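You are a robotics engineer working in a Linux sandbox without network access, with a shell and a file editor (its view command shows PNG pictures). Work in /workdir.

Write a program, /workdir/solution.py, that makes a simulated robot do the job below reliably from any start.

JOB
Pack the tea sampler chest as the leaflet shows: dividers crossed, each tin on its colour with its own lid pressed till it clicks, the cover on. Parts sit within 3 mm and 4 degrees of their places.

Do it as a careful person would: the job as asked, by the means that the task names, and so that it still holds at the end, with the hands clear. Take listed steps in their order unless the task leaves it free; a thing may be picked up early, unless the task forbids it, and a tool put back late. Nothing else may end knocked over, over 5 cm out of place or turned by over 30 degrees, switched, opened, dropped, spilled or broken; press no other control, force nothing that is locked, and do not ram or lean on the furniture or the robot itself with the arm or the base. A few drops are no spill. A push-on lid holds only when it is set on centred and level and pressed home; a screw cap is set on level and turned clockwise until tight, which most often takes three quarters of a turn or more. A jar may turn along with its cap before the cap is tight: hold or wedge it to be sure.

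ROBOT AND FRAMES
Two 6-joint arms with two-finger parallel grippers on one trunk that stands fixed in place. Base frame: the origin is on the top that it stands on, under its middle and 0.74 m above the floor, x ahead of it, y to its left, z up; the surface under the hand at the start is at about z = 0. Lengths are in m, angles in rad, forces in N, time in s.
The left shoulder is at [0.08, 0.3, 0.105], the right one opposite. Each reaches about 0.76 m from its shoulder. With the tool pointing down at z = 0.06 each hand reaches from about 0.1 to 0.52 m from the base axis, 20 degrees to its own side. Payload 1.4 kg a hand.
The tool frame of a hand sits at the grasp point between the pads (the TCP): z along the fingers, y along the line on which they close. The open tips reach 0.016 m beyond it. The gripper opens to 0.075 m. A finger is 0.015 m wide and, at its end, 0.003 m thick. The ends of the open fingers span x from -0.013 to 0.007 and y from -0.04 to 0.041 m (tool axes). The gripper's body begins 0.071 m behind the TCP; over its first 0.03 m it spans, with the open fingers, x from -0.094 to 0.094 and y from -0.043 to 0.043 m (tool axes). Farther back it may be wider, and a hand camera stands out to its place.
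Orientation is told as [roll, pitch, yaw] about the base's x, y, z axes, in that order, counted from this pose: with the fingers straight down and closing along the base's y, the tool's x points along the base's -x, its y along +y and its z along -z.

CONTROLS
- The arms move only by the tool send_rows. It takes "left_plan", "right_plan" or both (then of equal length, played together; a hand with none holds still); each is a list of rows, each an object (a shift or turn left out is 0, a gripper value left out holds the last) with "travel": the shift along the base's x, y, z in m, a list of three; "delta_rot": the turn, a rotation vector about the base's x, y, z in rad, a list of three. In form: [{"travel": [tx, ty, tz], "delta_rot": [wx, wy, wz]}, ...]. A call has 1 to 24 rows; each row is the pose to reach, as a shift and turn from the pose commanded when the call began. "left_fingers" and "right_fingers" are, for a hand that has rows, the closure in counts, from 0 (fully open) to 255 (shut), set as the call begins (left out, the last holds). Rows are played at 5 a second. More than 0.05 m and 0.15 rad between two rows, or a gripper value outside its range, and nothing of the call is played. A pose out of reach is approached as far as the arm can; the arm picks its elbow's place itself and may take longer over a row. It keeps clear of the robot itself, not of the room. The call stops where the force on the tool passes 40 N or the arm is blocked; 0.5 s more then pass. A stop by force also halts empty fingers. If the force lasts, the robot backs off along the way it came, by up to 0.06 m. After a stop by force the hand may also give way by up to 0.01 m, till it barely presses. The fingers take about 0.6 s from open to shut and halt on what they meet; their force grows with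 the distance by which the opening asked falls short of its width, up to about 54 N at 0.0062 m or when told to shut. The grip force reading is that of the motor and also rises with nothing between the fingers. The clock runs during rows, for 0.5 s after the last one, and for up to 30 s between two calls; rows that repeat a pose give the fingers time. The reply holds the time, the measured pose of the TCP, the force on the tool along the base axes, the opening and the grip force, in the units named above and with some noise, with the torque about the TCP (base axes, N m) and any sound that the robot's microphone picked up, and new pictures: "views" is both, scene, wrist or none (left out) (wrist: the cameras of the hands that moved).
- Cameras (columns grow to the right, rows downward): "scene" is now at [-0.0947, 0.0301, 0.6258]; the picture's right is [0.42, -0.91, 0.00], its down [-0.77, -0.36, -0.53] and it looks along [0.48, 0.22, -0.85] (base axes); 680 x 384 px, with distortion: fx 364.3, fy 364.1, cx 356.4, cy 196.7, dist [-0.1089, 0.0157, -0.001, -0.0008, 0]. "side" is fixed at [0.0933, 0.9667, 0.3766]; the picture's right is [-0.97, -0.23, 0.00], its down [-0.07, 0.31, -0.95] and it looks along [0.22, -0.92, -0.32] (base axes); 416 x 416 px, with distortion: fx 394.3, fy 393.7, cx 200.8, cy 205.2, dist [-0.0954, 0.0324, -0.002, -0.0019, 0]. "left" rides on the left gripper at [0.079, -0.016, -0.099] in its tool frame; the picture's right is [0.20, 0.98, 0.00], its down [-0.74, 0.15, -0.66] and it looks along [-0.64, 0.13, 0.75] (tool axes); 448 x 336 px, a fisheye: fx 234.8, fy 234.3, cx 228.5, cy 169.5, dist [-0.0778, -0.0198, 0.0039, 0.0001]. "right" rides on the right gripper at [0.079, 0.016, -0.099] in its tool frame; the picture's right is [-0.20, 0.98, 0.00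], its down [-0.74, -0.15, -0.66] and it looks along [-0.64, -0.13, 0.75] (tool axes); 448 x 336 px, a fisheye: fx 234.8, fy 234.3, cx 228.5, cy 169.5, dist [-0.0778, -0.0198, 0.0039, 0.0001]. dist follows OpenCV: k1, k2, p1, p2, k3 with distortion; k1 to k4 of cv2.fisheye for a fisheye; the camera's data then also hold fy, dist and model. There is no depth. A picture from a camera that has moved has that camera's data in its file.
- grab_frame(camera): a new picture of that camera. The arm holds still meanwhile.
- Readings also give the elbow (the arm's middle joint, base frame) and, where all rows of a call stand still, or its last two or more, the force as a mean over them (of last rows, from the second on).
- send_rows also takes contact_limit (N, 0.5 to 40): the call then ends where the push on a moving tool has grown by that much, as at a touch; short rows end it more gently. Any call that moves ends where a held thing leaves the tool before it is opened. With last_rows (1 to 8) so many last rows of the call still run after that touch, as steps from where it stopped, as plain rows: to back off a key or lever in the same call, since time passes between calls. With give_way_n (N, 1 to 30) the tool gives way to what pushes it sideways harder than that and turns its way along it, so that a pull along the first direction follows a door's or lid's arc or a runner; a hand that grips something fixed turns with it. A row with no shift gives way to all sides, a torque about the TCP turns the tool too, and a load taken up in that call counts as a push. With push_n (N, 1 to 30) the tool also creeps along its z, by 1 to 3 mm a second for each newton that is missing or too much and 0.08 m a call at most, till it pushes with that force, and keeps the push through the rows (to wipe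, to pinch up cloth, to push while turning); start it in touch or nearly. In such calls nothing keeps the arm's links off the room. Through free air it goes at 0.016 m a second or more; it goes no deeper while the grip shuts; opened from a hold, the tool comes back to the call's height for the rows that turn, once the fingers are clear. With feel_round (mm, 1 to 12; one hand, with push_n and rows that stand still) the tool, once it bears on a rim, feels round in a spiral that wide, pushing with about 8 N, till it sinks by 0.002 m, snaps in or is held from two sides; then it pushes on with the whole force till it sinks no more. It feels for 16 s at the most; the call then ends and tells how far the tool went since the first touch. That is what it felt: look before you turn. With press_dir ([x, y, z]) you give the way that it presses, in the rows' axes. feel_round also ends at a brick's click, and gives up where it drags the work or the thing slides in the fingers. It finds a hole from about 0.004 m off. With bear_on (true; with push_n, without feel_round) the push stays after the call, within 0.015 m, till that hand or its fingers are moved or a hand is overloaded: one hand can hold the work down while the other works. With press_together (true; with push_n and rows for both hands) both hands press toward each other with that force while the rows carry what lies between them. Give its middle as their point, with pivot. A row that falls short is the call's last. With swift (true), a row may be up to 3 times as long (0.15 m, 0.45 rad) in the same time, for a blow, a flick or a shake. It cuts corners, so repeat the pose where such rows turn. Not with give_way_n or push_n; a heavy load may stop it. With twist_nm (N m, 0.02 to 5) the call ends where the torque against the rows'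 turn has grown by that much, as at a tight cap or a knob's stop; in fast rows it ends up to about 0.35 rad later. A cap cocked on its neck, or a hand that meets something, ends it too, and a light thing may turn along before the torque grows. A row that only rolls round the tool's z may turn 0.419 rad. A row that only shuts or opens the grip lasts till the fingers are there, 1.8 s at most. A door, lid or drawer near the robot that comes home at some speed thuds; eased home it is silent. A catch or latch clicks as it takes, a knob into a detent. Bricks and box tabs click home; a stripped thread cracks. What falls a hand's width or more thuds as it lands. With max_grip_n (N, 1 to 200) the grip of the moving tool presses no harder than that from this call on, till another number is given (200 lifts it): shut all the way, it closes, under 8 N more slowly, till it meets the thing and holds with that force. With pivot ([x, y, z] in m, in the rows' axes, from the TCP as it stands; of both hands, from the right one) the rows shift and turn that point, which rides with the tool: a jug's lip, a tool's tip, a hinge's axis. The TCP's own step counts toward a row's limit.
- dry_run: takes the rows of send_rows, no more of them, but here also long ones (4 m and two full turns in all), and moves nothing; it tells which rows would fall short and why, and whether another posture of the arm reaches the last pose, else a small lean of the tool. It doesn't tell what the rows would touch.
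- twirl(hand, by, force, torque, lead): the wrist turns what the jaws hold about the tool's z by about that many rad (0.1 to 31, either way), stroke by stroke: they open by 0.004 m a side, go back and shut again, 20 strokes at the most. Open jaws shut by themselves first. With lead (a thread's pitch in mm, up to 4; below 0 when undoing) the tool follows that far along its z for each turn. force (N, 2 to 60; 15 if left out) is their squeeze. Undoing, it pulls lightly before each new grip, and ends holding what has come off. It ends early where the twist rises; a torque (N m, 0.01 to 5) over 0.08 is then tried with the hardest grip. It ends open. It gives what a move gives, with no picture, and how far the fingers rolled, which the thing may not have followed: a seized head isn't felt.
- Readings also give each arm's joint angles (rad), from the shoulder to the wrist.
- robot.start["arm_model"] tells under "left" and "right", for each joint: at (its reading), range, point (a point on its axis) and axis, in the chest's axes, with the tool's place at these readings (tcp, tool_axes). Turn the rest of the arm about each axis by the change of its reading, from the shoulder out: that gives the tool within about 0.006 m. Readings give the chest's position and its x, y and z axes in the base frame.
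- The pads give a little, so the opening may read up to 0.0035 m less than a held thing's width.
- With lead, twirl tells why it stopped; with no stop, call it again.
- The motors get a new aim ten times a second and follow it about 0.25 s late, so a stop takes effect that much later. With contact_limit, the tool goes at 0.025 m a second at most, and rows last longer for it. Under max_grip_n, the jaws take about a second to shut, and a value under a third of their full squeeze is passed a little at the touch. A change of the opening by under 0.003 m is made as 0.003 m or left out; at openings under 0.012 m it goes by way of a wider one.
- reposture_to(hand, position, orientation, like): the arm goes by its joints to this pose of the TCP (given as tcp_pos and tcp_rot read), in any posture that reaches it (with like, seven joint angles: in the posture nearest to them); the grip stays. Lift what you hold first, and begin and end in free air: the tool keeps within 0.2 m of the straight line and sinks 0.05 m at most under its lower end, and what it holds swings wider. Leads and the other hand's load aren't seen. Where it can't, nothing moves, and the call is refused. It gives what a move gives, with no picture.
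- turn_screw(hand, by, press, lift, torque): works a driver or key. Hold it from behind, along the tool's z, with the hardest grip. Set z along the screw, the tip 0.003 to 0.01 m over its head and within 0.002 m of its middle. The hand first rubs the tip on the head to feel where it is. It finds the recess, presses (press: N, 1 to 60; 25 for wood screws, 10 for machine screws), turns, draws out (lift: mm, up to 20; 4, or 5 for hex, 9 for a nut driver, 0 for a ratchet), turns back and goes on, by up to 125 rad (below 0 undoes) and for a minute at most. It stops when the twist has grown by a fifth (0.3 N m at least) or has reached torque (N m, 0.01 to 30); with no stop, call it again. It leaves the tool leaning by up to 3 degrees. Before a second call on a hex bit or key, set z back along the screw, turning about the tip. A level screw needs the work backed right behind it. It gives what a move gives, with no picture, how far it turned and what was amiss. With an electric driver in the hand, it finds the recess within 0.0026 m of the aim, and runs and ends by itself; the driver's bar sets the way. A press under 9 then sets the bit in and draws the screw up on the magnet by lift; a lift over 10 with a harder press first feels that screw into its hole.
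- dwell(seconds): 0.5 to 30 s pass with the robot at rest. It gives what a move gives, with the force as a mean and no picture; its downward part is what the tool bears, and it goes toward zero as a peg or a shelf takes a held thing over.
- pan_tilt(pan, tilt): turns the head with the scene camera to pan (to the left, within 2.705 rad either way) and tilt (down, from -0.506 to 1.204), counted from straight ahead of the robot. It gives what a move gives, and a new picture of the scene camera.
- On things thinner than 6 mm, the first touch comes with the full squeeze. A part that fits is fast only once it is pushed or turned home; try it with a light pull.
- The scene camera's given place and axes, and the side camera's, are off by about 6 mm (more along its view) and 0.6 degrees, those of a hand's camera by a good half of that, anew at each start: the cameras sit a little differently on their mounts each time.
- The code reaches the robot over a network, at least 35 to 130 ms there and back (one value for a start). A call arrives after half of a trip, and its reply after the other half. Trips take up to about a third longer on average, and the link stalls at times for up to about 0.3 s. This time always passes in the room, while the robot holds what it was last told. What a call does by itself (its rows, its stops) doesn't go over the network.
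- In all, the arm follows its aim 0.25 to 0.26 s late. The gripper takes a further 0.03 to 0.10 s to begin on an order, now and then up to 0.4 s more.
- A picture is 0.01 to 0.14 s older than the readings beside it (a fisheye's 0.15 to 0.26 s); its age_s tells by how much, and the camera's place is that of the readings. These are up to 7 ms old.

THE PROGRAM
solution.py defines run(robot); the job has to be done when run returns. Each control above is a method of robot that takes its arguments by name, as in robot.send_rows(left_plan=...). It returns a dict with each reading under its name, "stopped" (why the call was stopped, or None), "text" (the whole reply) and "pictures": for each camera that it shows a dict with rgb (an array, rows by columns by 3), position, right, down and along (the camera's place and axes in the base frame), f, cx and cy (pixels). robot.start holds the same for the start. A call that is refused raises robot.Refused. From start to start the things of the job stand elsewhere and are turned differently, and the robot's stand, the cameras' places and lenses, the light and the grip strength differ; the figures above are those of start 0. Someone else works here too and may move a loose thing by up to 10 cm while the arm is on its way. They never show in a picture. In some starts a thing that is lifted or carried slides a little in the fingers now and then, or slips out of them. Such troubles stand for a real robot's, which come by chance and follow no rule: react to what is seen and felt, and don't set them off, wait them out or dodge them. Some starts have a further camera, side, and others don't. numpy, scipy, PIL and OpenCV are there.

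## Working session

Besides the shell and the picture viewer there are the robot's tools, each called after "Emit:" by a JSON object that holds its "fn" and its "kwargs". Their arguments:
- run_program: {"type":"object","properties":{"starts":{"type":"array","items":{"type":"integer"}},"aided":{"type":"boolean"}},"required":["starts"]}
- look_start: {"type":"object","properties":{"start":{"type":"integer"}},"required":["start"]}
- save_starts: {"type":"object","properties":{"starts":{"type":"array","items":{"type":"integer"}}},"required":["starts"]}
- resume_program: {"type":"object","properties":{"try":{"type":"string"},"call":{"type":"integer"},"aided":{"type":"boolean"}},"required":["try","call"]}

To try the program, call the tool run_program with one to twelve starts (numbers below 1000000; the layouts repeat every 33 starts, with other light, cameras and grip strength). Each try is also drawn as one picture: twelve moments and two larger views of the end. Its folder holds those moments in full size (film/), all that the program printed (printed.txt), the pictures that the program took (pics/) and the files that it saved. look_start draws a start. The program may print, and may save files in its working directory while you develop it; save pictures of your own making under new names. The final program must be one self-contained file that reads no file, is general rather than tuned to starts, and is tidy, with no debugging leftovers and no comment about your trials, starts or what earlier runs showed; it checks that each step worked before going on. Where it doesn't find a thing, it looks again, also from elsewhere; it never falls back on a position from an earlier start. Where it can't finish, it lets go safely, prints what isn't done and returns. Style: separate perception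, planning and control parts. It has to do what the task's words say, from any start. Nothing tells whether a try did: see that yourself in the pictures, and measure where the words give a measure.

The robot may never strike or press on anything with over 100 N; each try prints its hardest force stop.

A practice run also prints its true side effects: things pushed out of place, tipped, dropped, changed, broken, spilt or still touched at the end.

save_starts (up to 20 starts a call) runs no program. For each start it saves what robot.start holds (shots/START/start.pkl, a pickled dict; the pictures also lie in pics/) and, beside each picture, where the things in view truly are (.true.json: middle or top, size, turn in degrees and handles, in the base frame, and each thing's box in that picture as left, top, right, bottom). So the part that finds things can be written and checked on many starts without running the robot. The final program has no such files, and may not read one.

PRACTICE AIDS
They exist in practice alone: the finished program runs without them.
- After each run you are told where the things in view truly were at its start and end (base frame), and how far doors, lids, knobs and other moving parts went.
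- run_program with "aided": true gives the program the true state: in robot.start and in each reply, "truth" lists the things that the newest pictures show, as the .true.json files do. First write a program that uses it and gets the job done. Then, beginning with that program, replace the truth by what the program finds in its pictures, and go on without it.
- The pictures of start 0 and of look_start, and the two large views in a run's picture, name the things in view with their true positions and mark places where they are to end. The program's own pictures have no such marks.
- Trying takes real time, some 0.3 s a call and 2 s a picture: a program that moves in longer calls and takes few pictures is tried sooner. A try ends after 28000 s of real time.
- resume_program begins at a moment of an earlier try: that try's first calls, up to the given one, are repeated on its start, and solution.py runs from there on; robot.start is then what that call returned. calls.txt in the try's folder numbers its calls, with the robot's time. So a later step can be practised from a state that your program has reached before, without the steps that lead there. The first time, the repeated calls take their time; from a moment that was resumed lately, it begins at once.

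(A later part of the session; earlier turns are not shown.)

```bash
cd /workdir; cat src/a_geometry.py src/b_models.py
```

```text
"""Packs the tea sampler chest: dividers, tins, lids and cover, in the leaflet's order.

The file has five parts: geometry, the models of the robot and the things, perception,
planning and control.  Lengths are in metres, angles in radians, poses are 4 x 4 matrices.
"""
import contextlib
import itertools
from dataclasses import dataclass, field

import cv2
import numpy as np
from scipy.linalg import block_diag
from scipy.ndimage import gaussian_filter1d, maximum_filter1d, uniform_filter1d
from scipy.spatial import ConvexHull
from scipy.spatial.transform import Rotation

# ======================================================================================
# Geometry
# ======================================================================================

MM = 1e-3
DEG = np.pi / 180


def rigid(rotation=None, position=(0, 0, 0)):
    pose = np.eye(4)
    if rotation is not None:
        pose[:3, :3] = rotation
    pose[:3, 3] = position
    return pose


def shift(x=0.0, y=0.0, z=0.0):
    return rigid(None, (x, y, z))


def turn(axis, angle):
    """A pure turn about the x (0), y (1) or z (2) axis."""
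    pose = np.eye(4)
    i, j = (axis + 1) % 3, (axis + 2) % 3
    pose[i, i] = pose[j, j] = np.cos(angle)
    pose[j, i] = np.sin(angle)
    pose[i, j] = -pose[j, i]
    return pose


def upright(x, y, z=0.0, yaw=0.0):
    return shift(x, y, z) @ turn(2, yaw)


def raised(pose, height):
    return shift(z=height) @ pose


def inverse(pose):
    return rigid(pose[:3, :3].T, -pose[:3, :3].T @ pose[:3, 3])


def carry(pose, points):
    return np.asarray(points) @ pose[:3, :3].T + pose[:3, 3]


def rotvec(rotation):
    return Rotation.from_matrix(rotation[:3, :3]).as_rotvec()


def from_twist(twist):
    return rigid(Rotation.from_rotvec(twist[3:]).as_matrix(), twist[:3])


def to_twist(pose):
    return np.r_[pose[:3, 3], rotvec(pose)]


def difference(goal, pose):
    """Shift and turn, along the parent's axes, that bring pose to goal."""
    return np.r_[goal[:3, 3] - pose[:3, 3], rotvec(goal[:3, :3] @ pose[:3, :3].T)]


def displaced(pose, step):
    """The pose after a shift and a turn along the parent's axes."""
    return rigid(Rotation.from_rotvec(step[3:]).as_matrix() @ pose[:3, :3], pose[:3, 3] + step[:3])


def yaw_of(pose):
    return np.arctan2(pose[1, 0], pose[0, 0])


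def lean_of(pose):
    return np.arccos(np.clip(pose[2, 2], -1, 1))


def on_its_side(pose):
    return pose[2, 2] < 0.7


def wrap(angle, period=2 * np.pi):
    return (angle + period / 2) % period - period / 2


def norm(vectors):
    return np.linalg.norm(vectors, axis=-1)


def unit(vectors):
    return vectors / (norm(vectors)[..., None] + 1e-12)


class Hull:
    """A convex solid, given by its corners."""

    def __init__(self, corners, material, edged=True):
        self.corners = np.array(corners, float)
        self.material, self.ends, self.edged = material, material, edged
        self.planes = np.unique(ConvexHull(self.corners).equations.round(7), axis=0)
        self.samples = self._edge_samples()
        self.wire = self.samples[:, :3]

    def _edge_samples(self):
        on_face = np.abs(self.corners @ self.planes[:, :3].T + self.planes[:, 3]) < 1e-6
        rows = []
        for i, j in itertools.combinations(range(len(self.corners)), 2):
            faces = np.flatnonzero(on_face[i] & on_face[j])
            if len(faces) >= 2:
                a, b = self.corners[i], self.corners[j]
                count = max(2, int(norm(b - a) / (2.5 * MM)))
                rows += [np.r_[a + (b - a) * (k + 0.5) / count, unit(b - a), faces[:2]]
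                         for k in range(count)]
        return np.array(rows)

    def edges(self, eye):
        """Points and tangents on the edges that face the eye."""
        if not self.edged:
            return np.zeros((0, 3)), np.zeros((0, 3))
        facing = self.planes[:, :3] @ eye + self.planes[:, 3] > 0
        front = facing[self.samples[:, 6:].astype(int)].any(1)
        return self.samples[front, :3], self.samples[front, 3:6]

    def hit(self, eye, rays):
        """Distance along each ray (inf for a miss) and the surface normal there."""
        rate = rays @ self.planes[:, :3].T
        rate[np.abs(rate) < 1e-9] = 1e-9
        reach = -(self.planes[:, :3] @ eye + self.planes[:, 3]) / rate
        entering = np.where(rate < 0, reach, -np.inf)
        face = entering.argmax(1)
        near = entering[np.arange(len(rays)), face]
        far = np.where(rate > 0, reach, np.inf).min(1)
        return np.where((near < far) & (near > 0), near, np.inf), self.planes[face, :3]

    def gap(self, points):
        """Signed distance of points from the solid (a lower bound near corners)."""
        return (points @ self.planes[:, :3].T + self.planes[:, 3]).max(1)


def box(x, y, z, material, edged=True):
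    """A box from three (low, high) spans in millimetres."""
    return Hull(np.array(list(itertools.product(x, y, z))) * MM, material, edged)


class Drum:
    """An upright cylinder; the sizes are given in millimetres."""

    def __init__(self, radius, z, material, ends=None, at=(0, 0), edged=True):
        self.radius, self.low, self.high = radius * MM, z[0] * MM, z[1] * MM
        self.centre = np.array(at) * MM
        self.material, self.ends, self.edged = material, ends or material, edged
        angles = np.linspace(0, 2 * np.pi, max(24, int(self.radius * 2800)), endpoint=False)
        self.radial = np.c_[np.cos(angles), np.sin(angles), 0 * angles]
        self.wire = np.vstack([self.radial * self.radius + [*self.centre, height] for height in (self.low, self.high)])

    def edges(self, eye):
        if not self.edged:
            return np.zeros((0, 3)), np.zeros((0, 3))
        ring = self.radial * self.radius + [*self.centre, 0]
        tangents = np.cross([0, 0, 1], self.radial)
        near, far = (self.high, self.low) if eye[2] > self.low else (self.low, self.high)
        points, directions = [ring + [0, 0, near]], [tangents]
        towards = eye[:2] - self.centre
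        if self.high - self.low > MM and norm(towards) > self.radius:
            front = self.radial[:, :2] @ towards > self.radius
            points.append(ring[front] + [0, 0, far])
            directions.append(tangents[front])
            heights = np.arange(self.low + 1.5 * MM, self.high - MM, 2.5 * MM)
            for side in (-1, 1):
                angle = np.arctan2(towards[1], towards[0]) + side * np.arccos(self.radius / norm(towards))
                foot = self.centre + self.radius * np.array([np.cos(angle), np.sin(angle)])
                points.append(np.c_[np.tile(foot, (len(heights), 1)), heights])
                directions.append(np.tile([0.0, 0.0, 1.0], (len(heights), 1)))
        return np.vstack(points), np.vstack(directions)

    def hit(self, eye, rays):
        offset = eye[:2] - self.centre
        a = (rays[:, :2] ** 2).sum(1) + 1e-12
        b = rays[:, :2] @ offset
        disc = b * b - a * (offset @ offset - self.radius ** 2)
        root = np.sqrt(np.maximum(disc, 0))
        rise = np.where(np.abs(rays[:, 2]) < 1e-9, 1e-9, rays[:, 2])
        caps = np.sort(np.c_[(self.low - eye[2]) / rise, (self.high - eye[2]) / rise], 1)
        wall = (-b - root) / a
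        near, far = np.maximum(wall, caps[:, 0]), np.minimum((-b + root) / a, caps[:, 1])
        radial = np.c_[(offset + rays[:, :2] * wall[:, None]) / self.radius, 0 * a]
        normals = np.where((wall > caps[:, 0])[:, None], radial, np.c_[0 * a, 0 * a, -np.sign(rise)])
        return np.where((disc > 0) & (near < far) & (near > 0), near, np.inf), normals

    def gap(self, points):
        side = norm(points[:, :2] - self.centre) - self.radius
        cap = np.maximum(self.low - points[:, 2], points[:, 2] - self.high)
        return np.where((side > 0) & (cap > 0), np.hypot(side, cap), np.maximum(side, cap))


class Body:
    """Solids that move together; its pose is counted from its parent, or from the base."""

    def __init__(self, name, solids=(), pose=None, parent=None):
        self.name, self.solids, self.parent = name, list(solids), parent
        self.pose = np.eye(4) if pose is None else pose
        wire = np.vstack([solid.wire for solid in solids]) if solids else np.zeros((1, 3))
        self.middle = (wire.min(0) + wire.max(0)) / 2
        self.size = norm(wire - self.middle).max() + MM
        self.points = wire[::1 + int(self.size / 0.04)]

    def world(self):
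        return self.pose if self.parent is None else self.parent.world() @ self.pose

    def rides_on(self, other):
        return self is other or (self.parent is not None and self.parent.rides_on(other))

    def attach(self, parent):
        """Changes the parent and keeps the place."""
        world = self.world()
        self.parent = parent
        self.pose = world if parent is None else inverse(parent.world()) @ world

    def lowest(self, pose=None):
        """The height of the body's lowest point, where it stands or at another pose."""
        return carry(self.world() if pose is None else pose, self.points)[:, 2].min()

    def gap(self, points, pose=None):
        """Signed distance of points from the body, where it stands or at another pose."""
        local = carry(inverse(self.world() if pose is None else pose), points)
        gaps = norm(local - self.middle) - self.size
        near = gaps < 0.04
        if near.any():
            gaps[near] = np.min([solid.gap(local[near]) for solid in self.solids], axis=0)
        return gaps


# ======================================================================================
# Models: the arms, the hands and the things
# ======================================================================================

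SIDES = {"left": 1, "right": -1}
TOOL_DOWN = rigid(np.diag([-1.0, 1.0, -1.0]))
OPEN_WIDTH = 0.075
PAD = shift(1.5 * MM, 0, 13 * MM)
REST = {"left": (1.3, -0.15, 0.1, -0.45, 0, 0), "right": (0, -0.75, 0.55, -0.35, 0, 0)}


class Kinematics:
    """One arm. Its angles are: swing, shoulder, elbow, wrist pitch, wrist roll, tool turn;
    all are zero with the upper arm upright, the forearm ahead and the tool down."""

    UPPER, FORE, DROP = 0.264, np.array([0.245, 0.0, 0.06]), 0.074
    SHOULDER, TOOL = np.array([0.02, 0.0, 0.105]), np.array([0.044, 0.0, 0.1663])
    AXES = (2, 1, 1, 1, 0, 2)
    LOW = np.array([-2.5, -1.536, -1.1, -3.107, -1.536, -2.059])
    HIGH = np.array([2.5, 2.059, 1.483, -0.035, 1.536, 2.059])
    FLANGE = TOOL_DOWN @ shift(*TOOL)
    LINKS = [shift(*step) for step in ((0, 0, 0), SHOULDER, (0, 0, UPPER), FORE, (0, 0, -DROP), (0, 0, 0))]

    def __init__(self, side):
        self.root = Body("foot", foot_solids(), shift(0.06, 0.3 * SIDES[side]))

    @property
    def base(self):
        return self.root.pose[:3, 3]

    def frames(self, angles):
        """The frames after each joint, then the tool's."""
        frames, pose = [], self.root.pose
        for link, axis, angle in zip(self.LINKS, self.AXES, angles):
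            pose = pose @ link @ turn(axis, angle)
            frames.append(pose)
        return frames + [pose @ self.FLANGE]

    def forward(self, angles):
        return self.frames(angles)[-1]

    def jacobian(self, angles):
        """Shift and turn of the tool, along the base's axes, for each joint."""
        frames = self.frames(angles)
        axes = np.array([frame[:3, axis] for frame, axis in zip(frames, self.AXES)])
        levers = frames[-1][:3, 3] - np.array([frame[:3, 3] for frame in frames[:-1]])
        return np.c_[np.cross(axes, levers), axes].T

    def solve(self, pose):
        """The angles for a tool pose, or None where the arm is too short."""
        wrist = pose[:3, 3] - pose[:3, :3] @ self.TOOL - self.base
        swing = np.arctan2(wrist[1], wrist[0])
        back = turn(2, -swing)[:3, :3]
        hand = back @ pose[:3, :3] @ TOOL_DOWN[:3, :3]
        pitch = np.arctan2(hand[0, 2], hand[2, 2])
        roll = -np.arcsin(np.clip(hand[1, 2], -1, 1))
        spin = np.arctan2(hand[1, 0], hand[1, 1])
        x, _, z = back @ wrist + self.DROP * np.array([np.sin(pitch), 0, np.cos(pitch)]) - self.SHOULDER
        span, fore = np.hypot(x, z), norm(self.FORE)
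        if not 0.05 < span < self.UPPER + fore - 0.002:
            return None
        shoulder = np.arctan2(x, z) - np.arccos((span ** 2 + self.UPPER ** 2 - fore ** 2) / (2 * span * self.UPPER))
        forearm = np.arctan2(self.FORE[2], self.FORE[0]) - np.arctan2(
            z - self.UPPER * np.cos(shoulder), x - self.UPPER * np.sin(shoulder))
        return np.array([swing, shoulder, forearm - shoulder, pitch - forearm, roll, spin])

    def room(self, angles):
        """How far the tightest joint is from its end."""
        if angles is None:
            return -1.0
        return min((angles - self.LOW).min(), (self.HIGH - angles).min())


# A finger in the tool's frame, in millimetres: z, back x, front x, inner y, outer y.
FINGER = np.array([[15.5, -4.0, 7.0, 0.07, 3.5],
                   [-0.4, -18.0, 5.4, 0.13, 5.2],
                   [-48.6, -64.0, 6.9, 3.7, 23.1],
                   [-71.0, -70.0, 6.9, 3.7, 23.2]])


def finger_solids(sign):
    def corners(row):
        z, back, front, inner, outer = row
        return [(x, sign * y, z) for x in (back, front) for y in (inner, outer)]
    return [Hull(np.array(corners(a) + corners(b)) * MM, "finger") for a, b in zip(FINGER, FINGER[1:])]


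def palm_solids(mount):
    """The gripper's rail, its motor, and the camera on its stalk."""
    def block(x, y, z):
        return np.array(list(itertools.product(x, y, z))) * MM
    camera = carry(mount, block((-14, 14), (-14, 14), (-28, -1)))
    stalk = np.vstack([block((-10,), (-10, 10), (-135, -112)), carry(mount, block((-9, 9), (-9, 9), (-22, -6)))])
    return [box((-80, 12), (-62, 62), (-105, -66), "hidden", edged=False),
            box((-80, -5), (-35, 35), (-185, -105), "hidden", edged=False),
            Hull(camera, "hidden", edged=False), Hull(stalk, "hidden", edged=False)]


def link_solids():
    """Rough boxes round the links that follow each joint."""
    spans = [[((-38, 52), (-40, 40), (0, 135))],
             [((-30, 30), (-34, 34), (-20, 220)), ((-36, 36), (-44, 44), (220, 300))],
             [((-30, 70), (-42, 42), (-5, 90)), ((70, 275), (-32, 32), (30, 90))],
             [((-35, 75), (-35, 35), (-105, 30))], [], []]
    return [[box(*span, "hidden", edged=False) for span in link] for link in spans]


def camera_mount(side):
    right, along = np.array([0.2035 * SIDES[side], 0.9791, 0]), np.array([-0.643, 0.1336 * SIDES[side], 0.7541])
    axes = Rotation.from_matrix(np.array([right, np.cross(along, right), along]).T).as_matrix()
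    return rigid(axes, (0.0793, -0.016 * SIDES[side], -0.0993))


def mast_solids():
    """The foot of the head's pole, and the pole, which leans back."""
    pole = [(x + back, y, z) for x in (-22, 22) for y in (-22, 22) for back, z in ((0, 150), (-50, 420))]
    return [Drum(46, (0, 65), "hidden", edged=False), Drum(32, (65, 150), "hidden", edged=False),
            Hull(np.array(pole) * MM, "hidden", edged=False)]


def foot_solids():
    """A wedge round an arm's mounting plate and first motor."""
    corners = [(x, sign * y, z) for x in (-40, 40) for sign in (-1, 1) for y, z in ((105, 0), (105, 8), (36, 62))]
    return [Hull(np.array(corners) * MM, "hidden", edged=False)]


COLOURS = ("red", "yellow", "green", "blue")
FLOOR, LEDGE, RIM = 8 * MM, 29.5 * MM, 42 * MM
SPOTS = {"red": (-32.75, 30.75), "yellow": (32.75, 30.75), "green": (-32.75, -30.75), "blue": (32.75, -30.75)}
DIVIDER_LENGTH = {"dark": 134 * MM, "pale": 126 * MM}
DIVIDER_HEIGHT = 33 * MM
TIN_HEIGHT, LID_HEIGHT = 58 * MM, 15 * MM
# A lid's rim over its tin's foot when it is pressed home, and how much higher it lies before.
LID_SEAT, LID_PROUD = 47.6 * MM, 1.1 * MM


def frame_solids(inner, outer, z, material):
    """Four walls round a rectangle, from its inner and outer half sizes."""
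    (a, b), (c, d) = inner, outer
    return [box((-c, c), (b, d), z, material), box((-c, c), (-d, -b), z, material),
            box((a, c), (-b, b), z, material), box((-c, -a), (-b, b), z, material)]


def chest_solids():
    return (frame_solids((64.1, 60.1), (72, 68), (8, 41.5), "wood")
            + frame_solids((72, 68), (78, 74), (0.8, 29), "wood")
            + [box((-72, 72), (-68, 68), (0.8, 8), "floor", edged=False)]
            + [Drum(21, (8, 8.3), colour, at=SPOTS[colour]) for colour in COLOURS])


def cover_solids():
    return (frame_solids((73.2, 69.2), (77.7, 73.7), (0.3, 45.9), "wood")
            + [box((-73.2, 73.2), (-69.2, 69.2), (44, 45.8), "glass", edged=False),
               box((-77, 77), (-9, 9), (45.8, 48.7), "wood"), box((-9, 9), (-73, 73), (45.8, 48.7), "wood"),
               Drum(5, (48.7, 56), "brass", edged=False), Drum(11.8, (56.2, 68.2), "brass")])


def tin_solids(colour):
    return [Drum(27.1, (0.6, 45.8), colour + " label", ends="steel"), Drum(25.5, (45.8, 57.2), "steel", edged=False),
            Drum(23.25, (57.9, 58.0), "tea")]


def lid_solids(colour):
    return [Drum(27.5, (0.0, 12.0), colour), Drum(26.0, (12.0, 15.0), colour)]


def divider_solids(shade):
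    half = DIVIDER_LENGTH[shade] / MM / 2 - 0.35
    return [box((-half, half), (-1.55, 1.55), (0.5, 32.6), shade)]


def block_solids():
    lugs = [box((x - 8, x + 8), (y + side * 2, y + side * 7), (8, 20), "block")
            for x in (-42, 42) for y in (-26, 26) for side in (-1, 1)]
    return [box((-54.4, 54.4), (-35.7, 35.7), (0.2, 8), "block")] + lugs


def leaflet_solids():
    """Eight pictures on a board that leans back on a stand; it faces its own -y."""
    def plate(x, up, thickness, material, edged):
        corners = np.array(list(itertools.product(x, thickness, up))) * MM
        return Hull(carry(shift(0, -0.095) @ turn(0, -28 * DEG), corners), material, edged)
    panels = [plate((x - 36, x + 36), (up - 24, up + 24), (-0.5, 0), "print", False)
              for x in (-155, -52, 52, 155) for up in (60, 182)]
    stand = [(x, y, z) for x in (-195, 195) for y, z in ((-90, 0), (90, 0), (0, 170))]
    return panels + [plate((-210, 210), (0, 300), (0, 2), "paper", True),
                     Hull(np.array(stand) * MM, "hidden", edged=False)]


# A tin that has fallen may come to rest on its side.
LYING = shift(z=27 * MM) @ turn(1, np.pi / 2) @ shift(z=-TIN_HEIGHT / 2)


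@dataclass(frozen=True)
class Kind:
    """What the things of one kind share."""
    period: float               # the turn after which they look the same; 0 if they are round
    height: float
    grip_depth: float = 0.0     # how far below the top the pads hold them
    grip_width: float = 0.0
    entry: float = 0.0          # how far above its seat a thing begins to need exact aim
    play: float = 0.0           # how exact that aim has to be
    plain: float = 0.58         # the share of its edges that a picture has to show


LEAFLET, CHEST, BLOCK = Kind(2 * np.pi, 0.265, plain=0.35), Kind(2 * np.pi, RIM), Kind(2 * np.pi, 0.02)
DIVIDER = Kind(np.pi, DIVIDER_HEIGHT, 13 * MM, 3 * MM, RIM - FLOOR, 0.5 * MM, 0.48)
TIN = Kind(0.0, TIN_HEIGHT, 16 * MM, 54 * MM, RIM - FLOOR, 1.0 * MM)
LID = Kind(0.0, LID_HEIGHT, 8.5 * MM, 55 * MM, TIN_HEIGHT - LID_SEAT, 0.6 * MM)
COVER = Kind(np.pi, 69 * MM, 9 * MM, 24 * MM, RIM - LEDGE, 0.6 * MM)


class Thing(Body):
    def __init__(self, name, kind, solids, pose=None, parent=None):
        super().__init__(name, solids, pose, parent)
        self.kind = kind
        self.known = self.lost = self.fallen = self.clicked = False

    def postures(self):
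        """The ways in which it may rest on the table, each with the turn after which it looks the same."""
        return [(np.eye(4), self.kind.period)] + [(LYING, 2 * np.pi)] * (self.fallen and self.kind is TIN)


def squared(thing, pose):
    """A thing's pose in the tool's frame once the pads have closed: they turn a divider square to them."""
    normal = pose[:3, 1] * np.sign(pose[1, 1]) * (thing.kind is DIVIDER)
    return PAD @ from_twist(np.r_[0, 0, 0, np.cross(normal, [0, 1, 0])]) @ inverse(PAD) @ pose


def make_things():
    """All things by name, in the order in which they are looked for."""
    things = [Thing("chest", CHEST, chest_solids()), Thing("cover", COVER, cover_solids()),
              Thing("block", BLOCK, block_solids()), Thing("leaflet", LEAFLET, leaflet_solids())]
    things += [Thing(shade + " divider", DIVIDER, divider_solids(shade), shift(0, y, FLOOR), things[2])
               for shade, y in (("dark", -0.026), ("pale", 0.026))]
    things += [Thing(colour + " tin", TIN, tin_solids(colour)) for colour in COLOURS]
    things += [Thing(colour + " lid", LID, lid_solids(colour)) for colour in COLOURS]
    return {thing.name: thing for thing in things}
```

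```bash
cd /workdir; cat src/d_world.py src/f_control.py
```

```text
# ======================================================================================
# Perception: the state of the robot and the things
# ======================================================================================

class Limb:
    """One arm as a chain of nodes. Its foot's place and each joint's zero are unknown, and the pictures
    correct them; joints that bear no weight have some play, which trails the way that they last moved."""

    ZERO_SPREAD = np.array([10, 10, 10, 35, 35, 35]) * 1e-3
    PLAY = np.array([2.9, 0, 0, 0, 1.5, 1.5]) * 1e-3
    # In the middle of the arm's range, these errors leave the fingertips where they are read.
    MIDDLE = (0, 0.44, -0.27, -0.17, 0, 0)

    def __init__(self, side, belief):
        self.side, self.belief = side, belief
        self.kinematics, self.nominal = Kinematics(side), Kinematics(side)
        self.foot, self.zeros, self.links = self.kinematics.root, [], []
        belief.reset(self.foot, loose(2, 2, 2))
        for offset, axis, solids, spread in zip(Kinematics.LINKS, Kinematics.AXES, link_solids(), self.ZERO_SPREAD):
            self.zeros.append(Body("zero", (), offset, self.links[-1] if self.links else self.foot))
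            self.links.append(Body("link", solids, None, self.zeros[-1]))
            belief.reset(self.zeros[-1], spread * np.eye(6)[3 + axis])
        belief.tie([self.foot], self.zeros, -self.nominal.jacobian(self.MIDDLE)[:3])
        mount = camera_mount(side)
        self.tool = Body("palm", palm_solids(mount), Kinematics.FLANGE, self.links[-1])
        self.fingers = [Body("finger", finger_solids(sign), None, self.tool) for sign in (1, -1)]
        seat = Body("seat", (), shift(*mount[:3, 3]), self.tool)
        self.camera = Body("camera", (), rigid(mount[:3, :3]), seat)
        belief.reset(seat, loose(3, 3, 3, 0.35, 0.35, 0.35))
        self.read, self.command, self.slack, self.width = None, None, np.zeros(6), OPEN_WIDTH

    def follow(self, reading):
        """Takes over a reading; the farther the arm has moved, the less certain its zeros are."""
        pose = rigid(Rotation.from_euler("xyz", reading[self.side + "_tcp_rot"]).as_matrix(),
                     reading[self.side + "_tcp_pos"]) @ TOOL_DOWN
        joints, sign = reading[self.side + "_joint angles"], SIDES[self.side]
        angles = np.array([-sign * joints[0], joints[1], joints[3] - np.pi / 2, joints[4] - np.pi / 2,
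                           sign * (joints[5] - np.pi / 2), sign * joints[6]])
        solved = self.nominal.solve(pose)
        if solved is not None and np.abs(solved - angles).max() < 0.01:
            angles = solved
        if self.read is None:
            self.read = self.command = angles
        slack = np.clip(self.slack - (angles - self.read), -self.PLAY, self.PLAY)
        doubts = 0.25 * np.abs(slack - self.slack) + min(0.004, 0.012 * norm(angles - self.read))
        self.read, self.slack, self.width = angles, slack, reading[self.side + "_width"]
        for zero, link, axis, angle, doubt in zip(self.zeros, self.links, Kinematics.AXES, angles + slack, doubts):
            link.pose = turn(axis, angle)
            self.belief.blur(zero, np.full(6, doubt))
        for finger, sign in zip(self.fingers, (1, -1)):
            finger.pose = shift(0, sign * self.width / 2)

    def offsets(self):
        return np.array([rotvec(zero.pose)[axis] for zero, axis in zip(self.zeros, Kinematics.AXES)])

    def angles(self):
        """The best estimate of the true joint angles."""
        return self.read + self.slack + self.offsets()

    def rests(self):
        return np.abs(self.angles() - REST[self.side]).max() < 0.1

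    def bodies(self):
        return self.links[:4] + [self.tool] + self.fingers


@dataclass
class View:
    """A picture, the camera that took it, and how well each thing fitted."""
    picture: Picture
    camera: Body
    fits: dict = field(default_factory=dict)

    def confirms(self, thing):
        return self.fits.get(thing, Fit()).accepted

    def doubts(self, thing):
        fit = self.fits.get(thing, Fit())
        return fit.expected >= 20 and not fit.accepted

    def refutes(self, thing):
        fit = self.fits.get(thing, Fit())
        return fit.expected >= 50 and fit.share < (0.6 * thing.kind.plain if thing.parent is None else 0.2)


class World:
    """All that is believed about the robot and the things, and how pictures correct it."""

    def __init__(self, reading):
        self.belief = Belief()
        self.limbs = {side: Limb(side, self.belief) for side in SIDES}
        self.mast = Body("mast", mast_solids())
        self.head_camera = Body("head camera", (), None, Body("head"))
        self.belief.reset(self.head_camera, loose(6, 6, 10, 0.6, 0.6, 0.6))
        self.things = make_things()
        self.follow(reading)

    def follow(self, reading):
        for limb in self.limbs.values():
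            limb.follow(reading)

    def known(self):
        return [thing for thing in self.things.values() if thing.known]

    def missing(self):
        return [thing for thing in self.things.values() if thing.parent is None and (thing.lost or not thing.known)]

    def misses(self, things):
        return any(thing.lost or not thing.known for thing in things)

    def bodies(self):
        return self.known() + [self.mast] + [body for limb in self.limbs.values() for body in limb.bodies()]

    def held(self, side):
        return next((thing for thing in self.things.values() if thing.parent is self.limbs[side].tool), None)

    def load(self, thing):
        """The thing and all that rides on it."""
        return [other for other in self.things.values() if other.rides_on(thing)]

    def put(self, thing, parent, pose, spread):
        """Gives a thing a new parent and pose, with the uncertainty that its kind allows."""
        thing.parent, thing.pose, thing.known, thing.lost = parent, pose, True, False
        self.belief.reset(thing, spread * [1, 1, 1, 1, 1, thing.kind.period > 0])

    def grasp(self, thing, side, hold):
        """The fingers have closed on a thing, and have centred it between them."""
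        tool = self.limbs[side].tool
        pose = squared(thing, inverse(tool.world()) @ thing.world())
        self.put(thing, tool, shift(y=-(pose @ hold @ PAD)[1, 3]) @ pose, loose(1, 1, 0.7, 1, 1, 1))

    def allow_pivot(self, thing, degrees):
        """Allows that a held thing has turned between the pads."""
        self.belief.blur(thing, loose(pitch=degrees), inverse(thing.pose) @ PAD)

    def release(self, thing, target):
        """A thing is let go at a target, on which it comes to rest level."""
        support = target.parent.parent
        if thing.kind is DIVIDER:
            pose, spread = np.eye(4), loose(2, 0.4, 0, 1, 0, 0.4) * (support.kind is BLOCK)
        elif thing.kind is LID and support is not None:
            pose, spread = shift(z=LID_PROUD), loose(0, 0, 0.6, 0.5, 0.5)
            self.unsettle(support, loose(0.7, 0.7))
        else:
            resting = shift(*difference(thing.world(), target.world())[:2]) @ target.world()
            pose, spread = inverse(target.world()) @ resting, on_top(loose(1, 1, 0, 0, 0, 1), resting)
        self.put(thing, support, target.parent.pose @ target.pose @ pose, spread)

    def click(self, lid):
        """A lid has clicked home, and hides the steel of its tin."""
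        label, neck, _ = lid.parent.solids
        lid.clicked, label.ends, neck.material = True, lid.solids[0].material, lid.solids[0].material
        self.put(lid, lid.parent, shift(z=LID_SEAT), loose(0, 0, 0.4, 0.3, 0.3))

    def lose(self, thing):
        """A thing has left its support or the hand, and has to be found again."""
        thing.attach(None)
        thing.known, thing.fallen = False, True
        self.belief.reset(thing)

    def observe(self, name, shot):
        """Fits all that is known to a picture, the most telling things first."""
        view = View(Picture(shot), self.limbs[name].camera if name in SIDES else self.head_camera)
        bodies, eye = self.bodies(), view.picture.pose[:3, 3]
        if name not in SIDES:
            self.head_camera.parent.pose = view.picture.pose
            self.belief.blur(self.head_camera, loose(0.5, 0.5, 0.5, 0.05, 0.05, 0.05))
        elif self.held(name) is None and self.limbs[name].width > 0.02:
            fit_edges(view.picture, view.camera, bodies, self.limbs[name].fingers, self.belief)
        things = [thing for thing in self.known() if thing in self.belief.poses() and self._telling(thing, name)]
        things.sort(key=lambda thing: norm(thing.world()[:3, 3] - eye) / thing.size)
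        for thing in things:
            self.unsettle(thing, loose(0.3, 0.3, 0.1, 0.1, 0.1, 0.15))
            view.fits[thing] = fit_edges(view.picture, view.camera, bodies, [thing], self.belief, thing.kind.plain)
        for thing in things:
            if view.doubts(thing):
                self.refit(view, thing, loose(3, 3, 2, 2, 2, 2))
            thing.lost = view.refutes(thing) or (thing.lost and not view.confirms(thing))
        return view

    def _telling(self, thing, camera):
        """Whether a camera's pictures are fit to place a thing: a lid speaks for its standing tin, the head's
        camera is too far from small held things, and a hand's camera too near to the leaflet."""
        held = any(thing.rides_on(limb.tool) for limb in self.limbs.values())
        if not held and any(other.kind is LID and other.parent is thing for other in self.known()):
            return False
        if camera in SIDES:
            return thing.kind is not LEAFLET
        return thing.kind is COVER or not held

    def unsettle(self, thing, spread):
        """Allows that a thing has shifted by so much; a lid on a tin shifts with the tin."""
        on_tin = isinstance(thing.parent, Thing) and thing.parent.kind is TIN
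        self.belief.blur(thing.parent if on_tin else thing, spread)

    def refit(self, view, thing, spread):
        """Fits a thing again that may have shifted by so much."""
        before = self.belief.covariance
        self.unsettle(thing, spread)
        view.fits[thing] = fit_edges(view.picture, view.camera, self.bodies(), [thing], self.belief)
        if not view.confirms(thing):
            self.belief.covariance = before
        return view.confirms(thing)

    def search(self, view, things):
        """Looks all over a picture for things that stand on the table, if the camera looks down on them."""
        things = [thing for thing in things if view.camera.world()[2, 3] > 1.5 * thing.middle[2] + 0.02]
        table = TableMap(view.picture, view.camera) if things else None
        for thing in things:
            parts = self.load(thing)
            others = [body for body in self.bodies() if body not in parts]
            pose = self._identify(view, table, thing, parts, others)
            if pose is not None:
                self.put(thing, None, pose, on_top(loose(10, 10, 0, 0, 0, 4), pose))
                for part in parts:
                    part.lost = False
                    if not part.known:
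                        self.put(part, part.parent, part.pose, loose(2, 0.4, 0, 1, 0, 0.4))
                view.fits[thing] = fit_edges(view.picture, view.camera, self.bodies(), parts, self.belief, 0.4)

    def _identify(self, view, table, thing, parts, others):
        """The candidate pose whose edges fit best, if any fits."""
        before, best, least = thing.pose, None, 0.95 * thing.kind.plain
        for score, pose in table.candidates(thing, parts, others)[:3]:
            for quarter in (0, 1) if thing.kind is COVER else (0,):
                thing.pose, trial = pose @ turn(2, quarter * np.pi / 2), Belief()
                scale = max(1.0, thing.size / 0.12)
                spread = on_top(loose(5 * scale, 5 * scale, 0, 0, 0, 6), pose)
                trial.reset(thing, spread * [1, 1, 1, 1, 1, thing.kind.period > 0])
                fit = fit_edges(view.picture, view.camera, others + parts, parts, trial, 0.78 * thing.kind.plain)
                middle = carry(thing.pose, [thing.middle])
                free = all(other.gap(middle)[0] > 0.015 for other in others if other in self.things.values())
                merit = (score + 0.5) * fit.share * min(1.0, fit.found / 50)
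                if on_its_side(pose) and not self._orient(view, thing, others + parts):
                    merit = 0.0
                self.note = getattr(self, 'note', []) + [(thing.name, score, fit, merit, thing.pose, free)]  # DEV
                if fit.accepted and free and merit > least:
                    best, least = thing.pose, merit
        thing.pose = before
        return best

    def _orient(self, view, tin, bodies):
        """A lying tin's label looks the same either way round. This turns the tin's mouth to the camera
        if the picture is dark there, else away from it; it returns False if the picture cannot tell."""
        camera, (label, _, mouth) = view.camera.world(), tin.solids
        reverse = shift(z=label.low + label.high) @ turn(0, np.pi)
        facing = unit(carry(inverse(tin.pose), camera[:3, 3]) - tin.middle)[2]
        tin.pose = tin.pose @ reverse if facing < 0 else tin.pose
        points = carry(inverse(camera) @ tin.pose, np.vstack([mouth.wire * [0.3, 0.3, 1], mouth.wire * [0.7, 0.7, 1]]))
        pixels = view.picture.project(points)
        clear = view.picture.shows(pixels) & (cast_rays(bodies, camera, unit(points))[0] > norm(points) - 5 * MM)
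        dark = np.mean(view.picture.tones(view.picture.sample(pixels[None]))[..., 2] < -0.7)
        tin.pose = tin.pose @ reverse if dark < 0.5 else tin.pose
        return abs(facing) > 0.25 and clear.mean() > 0.8 and abs(dark - 0.5) > 0.25


# ======================================================================================
# Control: moving the arms
# ======================================================================================

class Arm:
    """Moves one arm to true poses, allowing for the friction and the play in its joints."""

    LAG = np.array([5, 11, 8, 7, 6.5, 6]) * 1e-3
    STILL = np.array([1.3, 1, 1, 1, 4, 4]) * 1e-3
    LEARNING = np.array([0.15, 0.4, 0.4, 0.4, 0.25, 0.25])
    MOST_SAG = np.array([3, 7, 7, 7, 3, 3]) * 1e-3
    STIFFNESS = np.array([70.0, 70.0, 70.0, 8.0, 8.0, 8.0])

    def __init__(self, robot, world, side):
        self.robot, self.world, self.side, self.limb = robot, world, side, world.limbs[side]
        self.kinematics, self.sag, self.heard = self.limb.kinematics, np.zeros(6), ""

    def pose(self):
        return self.limb.tool.world()

    def relaxed(self):
        """The last command, but with the joints that bear no weight in the middle of their play."""
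        return np.where(Limb.PLAY > 0, self.limb.read + self.limb.slack + self.sag, self.limb.command)

    def rows(self, commands):
        origin, rows, last = self.kinematics.forward(self.limb.command), [], np.zeros(3)
        for command in commands:
            travel, twist = np.split(difference(self.kinematics.forward(command), origin), 2)
            last = min((twist, twist - 2 * np.pi * unit(twist)), key=lambda option: norm(option - last))
            rows.append({"travel": travel.tolist(), "delta_rot": last.tolist()})
        return {self.side + "_plan": rows}

    def send(self, commands, **options):
        """Plays joint commands as rows, with more rows in between where a step is too long for one."""
        steps = []
        for start, end in zip([self.limb.command, *commands], commands):
            change = difference(self.kinematics.forward(end), self.kinematics.forward(start))
            count = int(max(norm(change[:3]) / 0.045, norm(change[3:]) / 0.135)) + 1
            steps += [*np.linspace(start, end, count + 1)[1:]]
        for first in range(0, len(steps), 24):
            part = steps[first:first + 24]
            try:
                reply = self.robot.send_rows(**self.rows(part), **options)
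            except self.robot.Refused as refusal:
                raise Setback(f"a move was refused: {refusal}") from refusal
            self.limb.command, self.heard = part[-1], self.heard + str(reply.get("heard", ""))
            self.world.follow(reply)
            if reply["stopped"]:
                self.limb.command = self.limb.read
                raise Setback(reply["stopped"])
        return reply

    def commands(self, poses):
        """Joint commands that lead the tool through poses, and the way that each joint moves last."""
        angles, way, commands = self.limb.angles(), np.zeros(6), [self.relaxed()]
        for pose in poses:
            target = self.kinematics.solve(pose)
            if target is None:
                raise Setback(f"a pose is out of the {self.side} arm's reach")
            moves = np.abs(target - angles) > self.STILL
            way, angles = np.where(moves, np.sign(target - angles), way), np.where(moves, target, angles)
            ahead = target - self.limb.offsets() + self.sag + way * (self.LAG + Limb.PLAY)
            commands.append(np.where(moves, ahead, commands[-1]))
        return commands[1:], way

    def allows(self, commands):
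        """Whether the robot would carry out these commands in full."""
        reply = self.robot.dry_run(**self.rows(commands[::-1 - len(commands) // 24][::-1]))
        say('      dry', reply['text'][:150]) if self.side + " hand would fall short" in reply else None  # DEV
        return self.side + " hand would fall short" not in reply

    def reaches(self, poses):
        return self.allows(self.commands(poses)[0])

    def follow(self, poses, free=True, **options):
        """Moves through poses; in free air it learns how far the joints sag."""
        commands, way = self.commands(poses)
        reply = self.send(commands + commands[-1:] * (1 + (len(commands) > 4)), **options)
        if free:
            self.learn(self.limb.command - self.limb.read - way * self.LAG - self.sag, np.abs(way))
        return reply

    def learn(self, surprise, moved):
        """A small surprise is put down to sag. The rest means that the robot holds another command than was meant."""
        if np.abs(surprise).max() < 0.04:
            sag = self.sag + self.LEARNING * moved * np.clip(surprise, -0.01, 0.01)
            self.sag = np.clip(sag, -self.MOST_SAG, self.MOST_SAG)
            self.limb.command = self.limb.command - (sag - self.sag)
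        else:
            say('      resync', surprise / MM)  # DEV
            self.limb.command = self.limb.command - surprise
        if np.abs(surprise).max() > 0.07:
            raise Setback(f"the {self.side} arm fell short")

    def line(self, goal, step=0.02, **options):
        return self.follow(straight(self.pose(), goal, step), **options)

    def eased(self, goal, point):
        """The goal, turned about a point of the tool so that the last two joints may stay as they are."""
        angles, target = self.limb.angles(), self.kinematics.solve(goal)
        if target is None:
            return goal
        target[4:] = np.where(np.abs(target - angles) < 0.008, angles, target)[4:]
        pose = self.kinematics.forward(target)
        return shift(*(carry(goal, point) - carry(pose, point))) @ pose

    def home(self, goal, point, tolerance, free=True):
        """Comes down on a goal again and again, until a point of the tool is close enough to it."""
        for attempt in range(12):
            miss = carry(goal, point) - carry(self.pose(), point)
            say('    home', attempt, miss / MM)  # DEV
            if norm(miss * [1, 1, 0.3]) < tolerance * (1 + 0.1 * attempt):
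                return
            low = self.eased(goal, point)
            above = raised(low, 4 * MM)
            self.follow(straight(self.pose(), above) + straight(above, low, 2.1 * MM), free)

    def wait(self, rows=1, **options):
        return self.send([self.relaxed()] * rows, **options)

    def fingers(self, width):
        """The option that sets the opening."""
        return {self.side + "_fingers": int(round(255 * (1 - width / OPEN_WIDTH)))}

    def grips(self, thing):
        return abs(self.limb.width + MM - thing.kind.grip_width) < min(2.5 * MM, thing.kind.grip_width / 2)

    def bearing(self, point, force):
        """The command that bends each joint's spring so far that a point of the tool bears straight down."""
        lever, load = self.pose()[:3, :3] @ point, np.array([0, 0, -force])
        torques = self.kinematics.jacobian(self.limb.angles()).T @ np.r_[load, np.cross(lever, load)]
        return self.limb.read + self.sag + torques / self.STIFFNESS

    def push(self, point, force):
        """Bears down with a point of the tool; returns the force that is read."""
        target = self.bearing(point, force)
        count = int(np.abs(target - self.limb.command).max() / 0.04) + 2
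        return self.send([*np.linspace(self.limb.command, target, count)[1:], target])[self.side + "_ft_force"][2]
```

```bash
cd /workdir; grep -v ' home \| look ' runs/039_start81/notes.txt | head -120 | cut -c1-220
```

```text
[5/2]       truth che [-8.   6.3 -0. ] yaw 0 tilt 0/0
[5/2]   survey []
[5/2] dark divider right 30 3.5 seat [37. -0. 23.] 0 0
[14/6]   grip miss [ 0.1 -0.1 -3.5 -0.   0.  -0. ]
[17/7]       truth dd [ 1.  -0.8 -0.2] yaw -0 tilt 1/0
[20/9]       truth dd [ 0.2 -0.4 -1.2] yaw 0 tilt 1/1
[23/10]       truth dd [ 0.4 -0.2 -1.2] yaw 0 tilt 0/2
[28/11]       truth dd [ 8.6  1.7 -1.5] yaw -7 tilt 0/2
[28/11]   aim [ 0.6  0.1 38. ] [ 0.6  0.7 38.   0.1 -0.1 -0.1]
[33/12]       truth dd [ 8.2  2.5 -2. ] yaw -7 tilt 0/2
[33/12]   aim [-0.  -0.  36.8] [ 0.2  0.5 36.5  0.1  0.1 -0.1]
[34/12]   lower 26 [ 0.2  0.6 29.   0.2 -0.  -0.1]
[35/12]   lower -3 [-1.6  2.5 25.1  1.8  0.2  0.2]
[37/14]       truth dd [ 9.   2.3 -2.3] yaw -7 tilt 2/4
[39/15]       truth dd [ 8.9  2.3 -2.6] yaw -7 tilt 0/2
[45/16]       truth dd [ 9.2  2.  -3.1] yaw -7 tilt 1/2
[45/16]   aim [-0.3 -0.1 35.9] [ 0.1 -0.2 35.4 -0.6  0.2 -0.2]
[46/16]   lower 26 [ 1.   0.9 29.5 -0.2 -0.1 -0.2]
[47/16]   lower -3 [-1.2  2.8 23.4  1.6  0.1 -0. ]
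[49/18]       truth dd [ 8.9  2.2 -3.9] yaw -7 tilt 2/5
[51/19]       truth dd [ 9.   2.2 -3.2] yaw -6 tilt 0/4
[57/20]       truth dd [ 8.7  3.1 -2.8] yaw -7 tilt 1/3
[57/20]   aim [-0.2  0.4 35.6] [-0.3  0.8 35.7  0.6  0.1  0.2]
[62/21]       truth dd [ 8.7  2.8 -4.5] yaw -7 tilt 1/3
[62/21]   aim [-0.1 -0.1 37.7] [-0.2  0.2 37.  -0.5 -0.1  0.1]
[63/21]   lower 26 [-1.1 -0.9 32.8 -0.5 -0.2  0.1]
[65/23]       truth dd [ 8.4  2.8 -3.9] yaw -7 tilt 2/2
[67/24]       truth dd [ 9.1  3.9 -4.6] yaw -7 tilt 0/3
[71/25]       truth dd [ 8.8  3.8 -4.4] yaw -7 tilt 0/3
[71/25]   aim [-0.2  0.1 37.3] [-0.2  0.3 37.1 -0.   0.2 -0.1]
[72/25]   lower 26 [-0.1  0.5 26.3 -0.   0.2 -0.1]
[73/25]   lower -3 [-2.   2.4 21.5  1.6  0.4  0.2]
[75/27]       truth dd [ 7.8  4.3 -4.8] yaw -7 tilt 2/5
[77/28]       truth dd [ 7.7  4.  -5.3] yaw -7 tilt 1/3
[81/29]       truth dd [ 7.7  4.6 -5.5] yaw -7 tilt 0/4
[81/29]   aim [-0.2  0.1 37.2] [-0.3  0.5 37.  -0.1  0.   0.1]
[82/29]   lower 26 [ 0.7  1.8 31.4  0.4 -0.4  0.1]
[84/31]       truth dd [ 8.3  3.9 -4.8] yaw -7 tilt 0/4
[86/32]       truth dd [ 8.3  4.  -5.9] yaw -7 tilt 0/4
[90/33]       truth dd [ 7.8  5.  -5. ] yaw -7 tilt 0/4
[90/33]   aim [-0.2 -0.2 37.1] [-0.2  0.1 37.5  0.4 -0.3  0.1]
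[91/33]   lower 26 [ 0.4  0.7 32.9  0.5 -0.4  0.1]
[93/35]       truth dd [ 8.   5.1 -5.5] yaw -7 tilt 0/4
[95/36]       truth dd [ 8.   5.1 -4.8] yaw -7 tilt 0/3
[99/37]       truth dd [ 8.1  4.6 -5. ] yaw -7 tilt 0/3
[99/37]   aim [-0.4  0.3 36.4] [ 0.1  1.1 36.5  0.   0.1  0.1]
[105/38]       truth dd [ 8.1  5.  -4.8] yaw -7 tilt 0/4
[105/38]   aim [ 0.3 -0.4 37.7] [ 0.1 -0.4 37.7  0.4  0.  -0.1]
[106/38]   lower 26 [ 0.1 -0.3 32.4  0.6 -0.2 -0.1]
[108/40]       truth dd [ 8.1  4.5 -4.8] yaw -7 tilt 1/3
[110/41]       truth dd [ 8.   4.5 -4.9] yaw -7 tilt 0/3
[112/42]       truth dd [ 7.9  4.4 -5.4] yaw -7 tilt 0/3
[112/42]   aim [-0.1 -0.1 38.3] [-0.2 -0.1 38.1 -0.2 -0.1 -0. ]
[113/42]   lower 26 [ 0.6  0.7 28.2  0.  -0.2 -0.1]
[114/42]   lower -3 [-1.1  3.  21.6  1.8 -0.3  0.2]
[116/44]       truth dd [ 7.8  5.5 -5.6] yaw -7 tilt 2/5
[118/45]       truth dd [ 8.9  5.4 -5.1] yaw -7 tilt 0/3
[122/46]       truth dd [ 9.   5.5 -5.3] yaw -7 tilt 1/3
[122/46]   aim [-0.2  0.  35.6] [-2.   0.8 35.2 -0.8 -0.2  0.4]
[133/47]       truth dd [ 8.1  5.4 -5.3] yaw -7 tilt 0/3
[133/47]   aim [ 0.3 -0.5 36.4] [ 0.1 -0.2 36.2 -0.1  0.   0.1]
[134/47]   lower 26 [-0.  -0.3 31.6 -0.  -0.1  0.1]
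[136/49]       truth dd [ 8.4  5.6 -5.5] yaw -7 tilt 0/3
[138/50]       truth dd [ 8.8  5.8 -5.5] yaw -7 tilt 1/4
[142/51]       truth dd [ 8.9  5.6 -6. ] yaw -7 tilt 0/3
[142/51]   aim [ 0.5 -0.4 37.1] [ 0.9 -1.1 36.5 -0.5 -0.1 -0.2]
[149/52]       truth dd [ 8.3  5.7 -5.9] yaw -7 tilt 0/3
[149/52]   aim [-0.5  0.3 36.9] [-0.6  0.1 36.6 -0.2 -0.3  0. ]
[150/52]   lower 26 [-1.2 -0.7 31.2 -0.2 -0.3  0. ]
[152/54]       truth dd [ 8.6  5.6 -6. ] yaw -7 tilt 1/3
[154/55]       truth dd [ 8.5  5.7 -6.1] yaw -7 tilt 0/4
[158/56]       truth dd [ 9.   6.1 -6.9] yaw -7 tilt 0/4
[158/56]   aim [ 0.  -0.6 37.4] [ 0.1 -0.5 37.6 -0.4 -0.2 -0.1]
[159/56]   lower 26 [ 0.9  0.6 31.3 -0.2 -0.4 -0.1]
[161/58]       truth dd [ 8.2  5.4 -6.7] yaw -7 tilt 0/4
[163/59]       truth dd [ 8.4  5.9 -5.6] yaw -7 tilt 1/4
[169/60]       truth dd [ 9.   5.4 -6.2] yaw -7 tilt 1/3
[169/60]   aim [-0.3 -0.1 35.5] [-0.1 -0.2 35.3 -0.4  0.4 -0. ]
[170/60]   lower 26 [ 1.1  1.3 30.5  0.   0.  -0.1]
[172/62]       truth dd [ 8.7  5.5 -6. ] yaw -7 tilt 0/4
[172/62] SETBACK The dark divider it does not go in
[176/64]       truth dd [ 6.5  4.4 -6. ] yaw -7 tilt 2/3
[179/65]       truth dd [ 6.6  4.7 -7.4] yaw -7 tilt 1/5
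[192/66]       truth dd [ 6.9  5.5 -7.3] yaw -7 tilt 1/7
[192/66]   aim [ 1.1  0.9 38.5] [ 1.9  0.8 38.2  0.1 -0.4 -0.3]
[205/67]       truth dd [ 7.6  5.1 -7.3] yaw -7 tilt 0/7
[205/67]   aim [ 0.9  0.7 36.7] [ 1.5  0.3 36.2  0.  -0.2 -0.3]
[217/68]       truth dd [ 7.5  5.4 -7.5] yaw -7 tilt 0/7
[217/68]   aim [ 0.5 -0.5 37. ] [ 1.3 -0.5 37.  -0.1 -0.3 -0.4]
[225/69]       truth dd [ 7.4  5.1 -7.7] yaw -7 tilt 0/7
[225/69]   aim [ 0.4  0.2 37.8] [ 1.   0.2 37.8  0.  -0.  -0.5]
[226/69]   lower 26 [ 1.6  3.5 32.9  0.8 -0.2 -0.5]
[228/71]       truth dd [ 7.7  5.8 -7.6] yaw -7 tilt 0/8
[230/72]       truth dd [ 7.8  5.9 -7.8] yaw -7 tilt 0/7
[243/73]       truth dd [ 7.6  5.7 -9.1] yaw -7 tilt 1/7
[243/73]   aim [ 2.   0.3 37.9] [ 1.1  0.7 38.4  0.1 -0.5 -0.4]
[256/74]       truth dd [ 7.3  5.4 -9. ] yaw -7 tilt 1/7
[256/74]   aim [ 0.3 -0.5 35.1] [ 0.6 -0.8 34.5 -0.6  0.3 -0.3]
[261/75]       truth dd [ 7.5  5.2 -9.3] yaw -7 tilt 0/8
[261/75]   aim [ 0.4 -0.  36. ] [ 1.   0.1 36.2 -0.1  0.2 -0.3]
[273/76]       truth dd [ 7.3  5.2 -9.2] yaw -7 tilt 1/8
[273/76]   aim [ 0.7  0.4 36.9] [ 0.9  0.  36.3 -0.5 -0.3 -0.3]
[274/76]   lower 26 [ 1.5  3.1 32.8  0.3 -0.4 -0.3]
[276/78]       truth dd [ 7.7  5.4 -9.6] yaw -7 tilt 1/8
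[278/79]       truth dd [ 8.3  6.  -8.9] yaw -7 tilt 0/8
[290/79]       TEXT the left upper arm leant on something, up to 4 N
[291/80]       truth dd [ 7.8  6.6 -9.4] yaw -7 tilt 2/9
[291/80]   aim [ 1.9  1.9 39.2] [ 1.2  3.3 40.1  1.6 -0.3 -0.4]
[298/81]       truth dd [ 8.1  6.5 -9. ] yaw -8 tilt 0/7
[298/81]   aim [-0.1  0.1 36.5] [ 0.5 -0.3 36.5 -0.  -0.1 -0.1]
[299/81]       TEXT the left upper arm leant on something, up to 4 N
[299/81]   lower 26 [-2.4 -3.5 23.6 -0.4  0.5  0.2]
[300/81]   lower -3 [-14.9  -9.1  -7.7  -1.5   2.3   1.6]
[300/81]   down [-14.7 -10.6  -7.7  -1.5   2.3   1.6]
[304/82]       truth dd [28.7 17.6 22.5] yaw 5 tilt 0/90
[304/82]   left [0. 0. 0. 0. 0. 0.] True
[307/82]       resync [ 165.9   58.1  -27.6  -56.6 -156.6 -154.4]
[308/83]       truth dd [29.  16.9 22.5] yaw 5 tilt 0/90
[309/84]       truth dd [29.2 16.8 22.5] yaw 5 tilt 0/90
[309/84]   survey []
```

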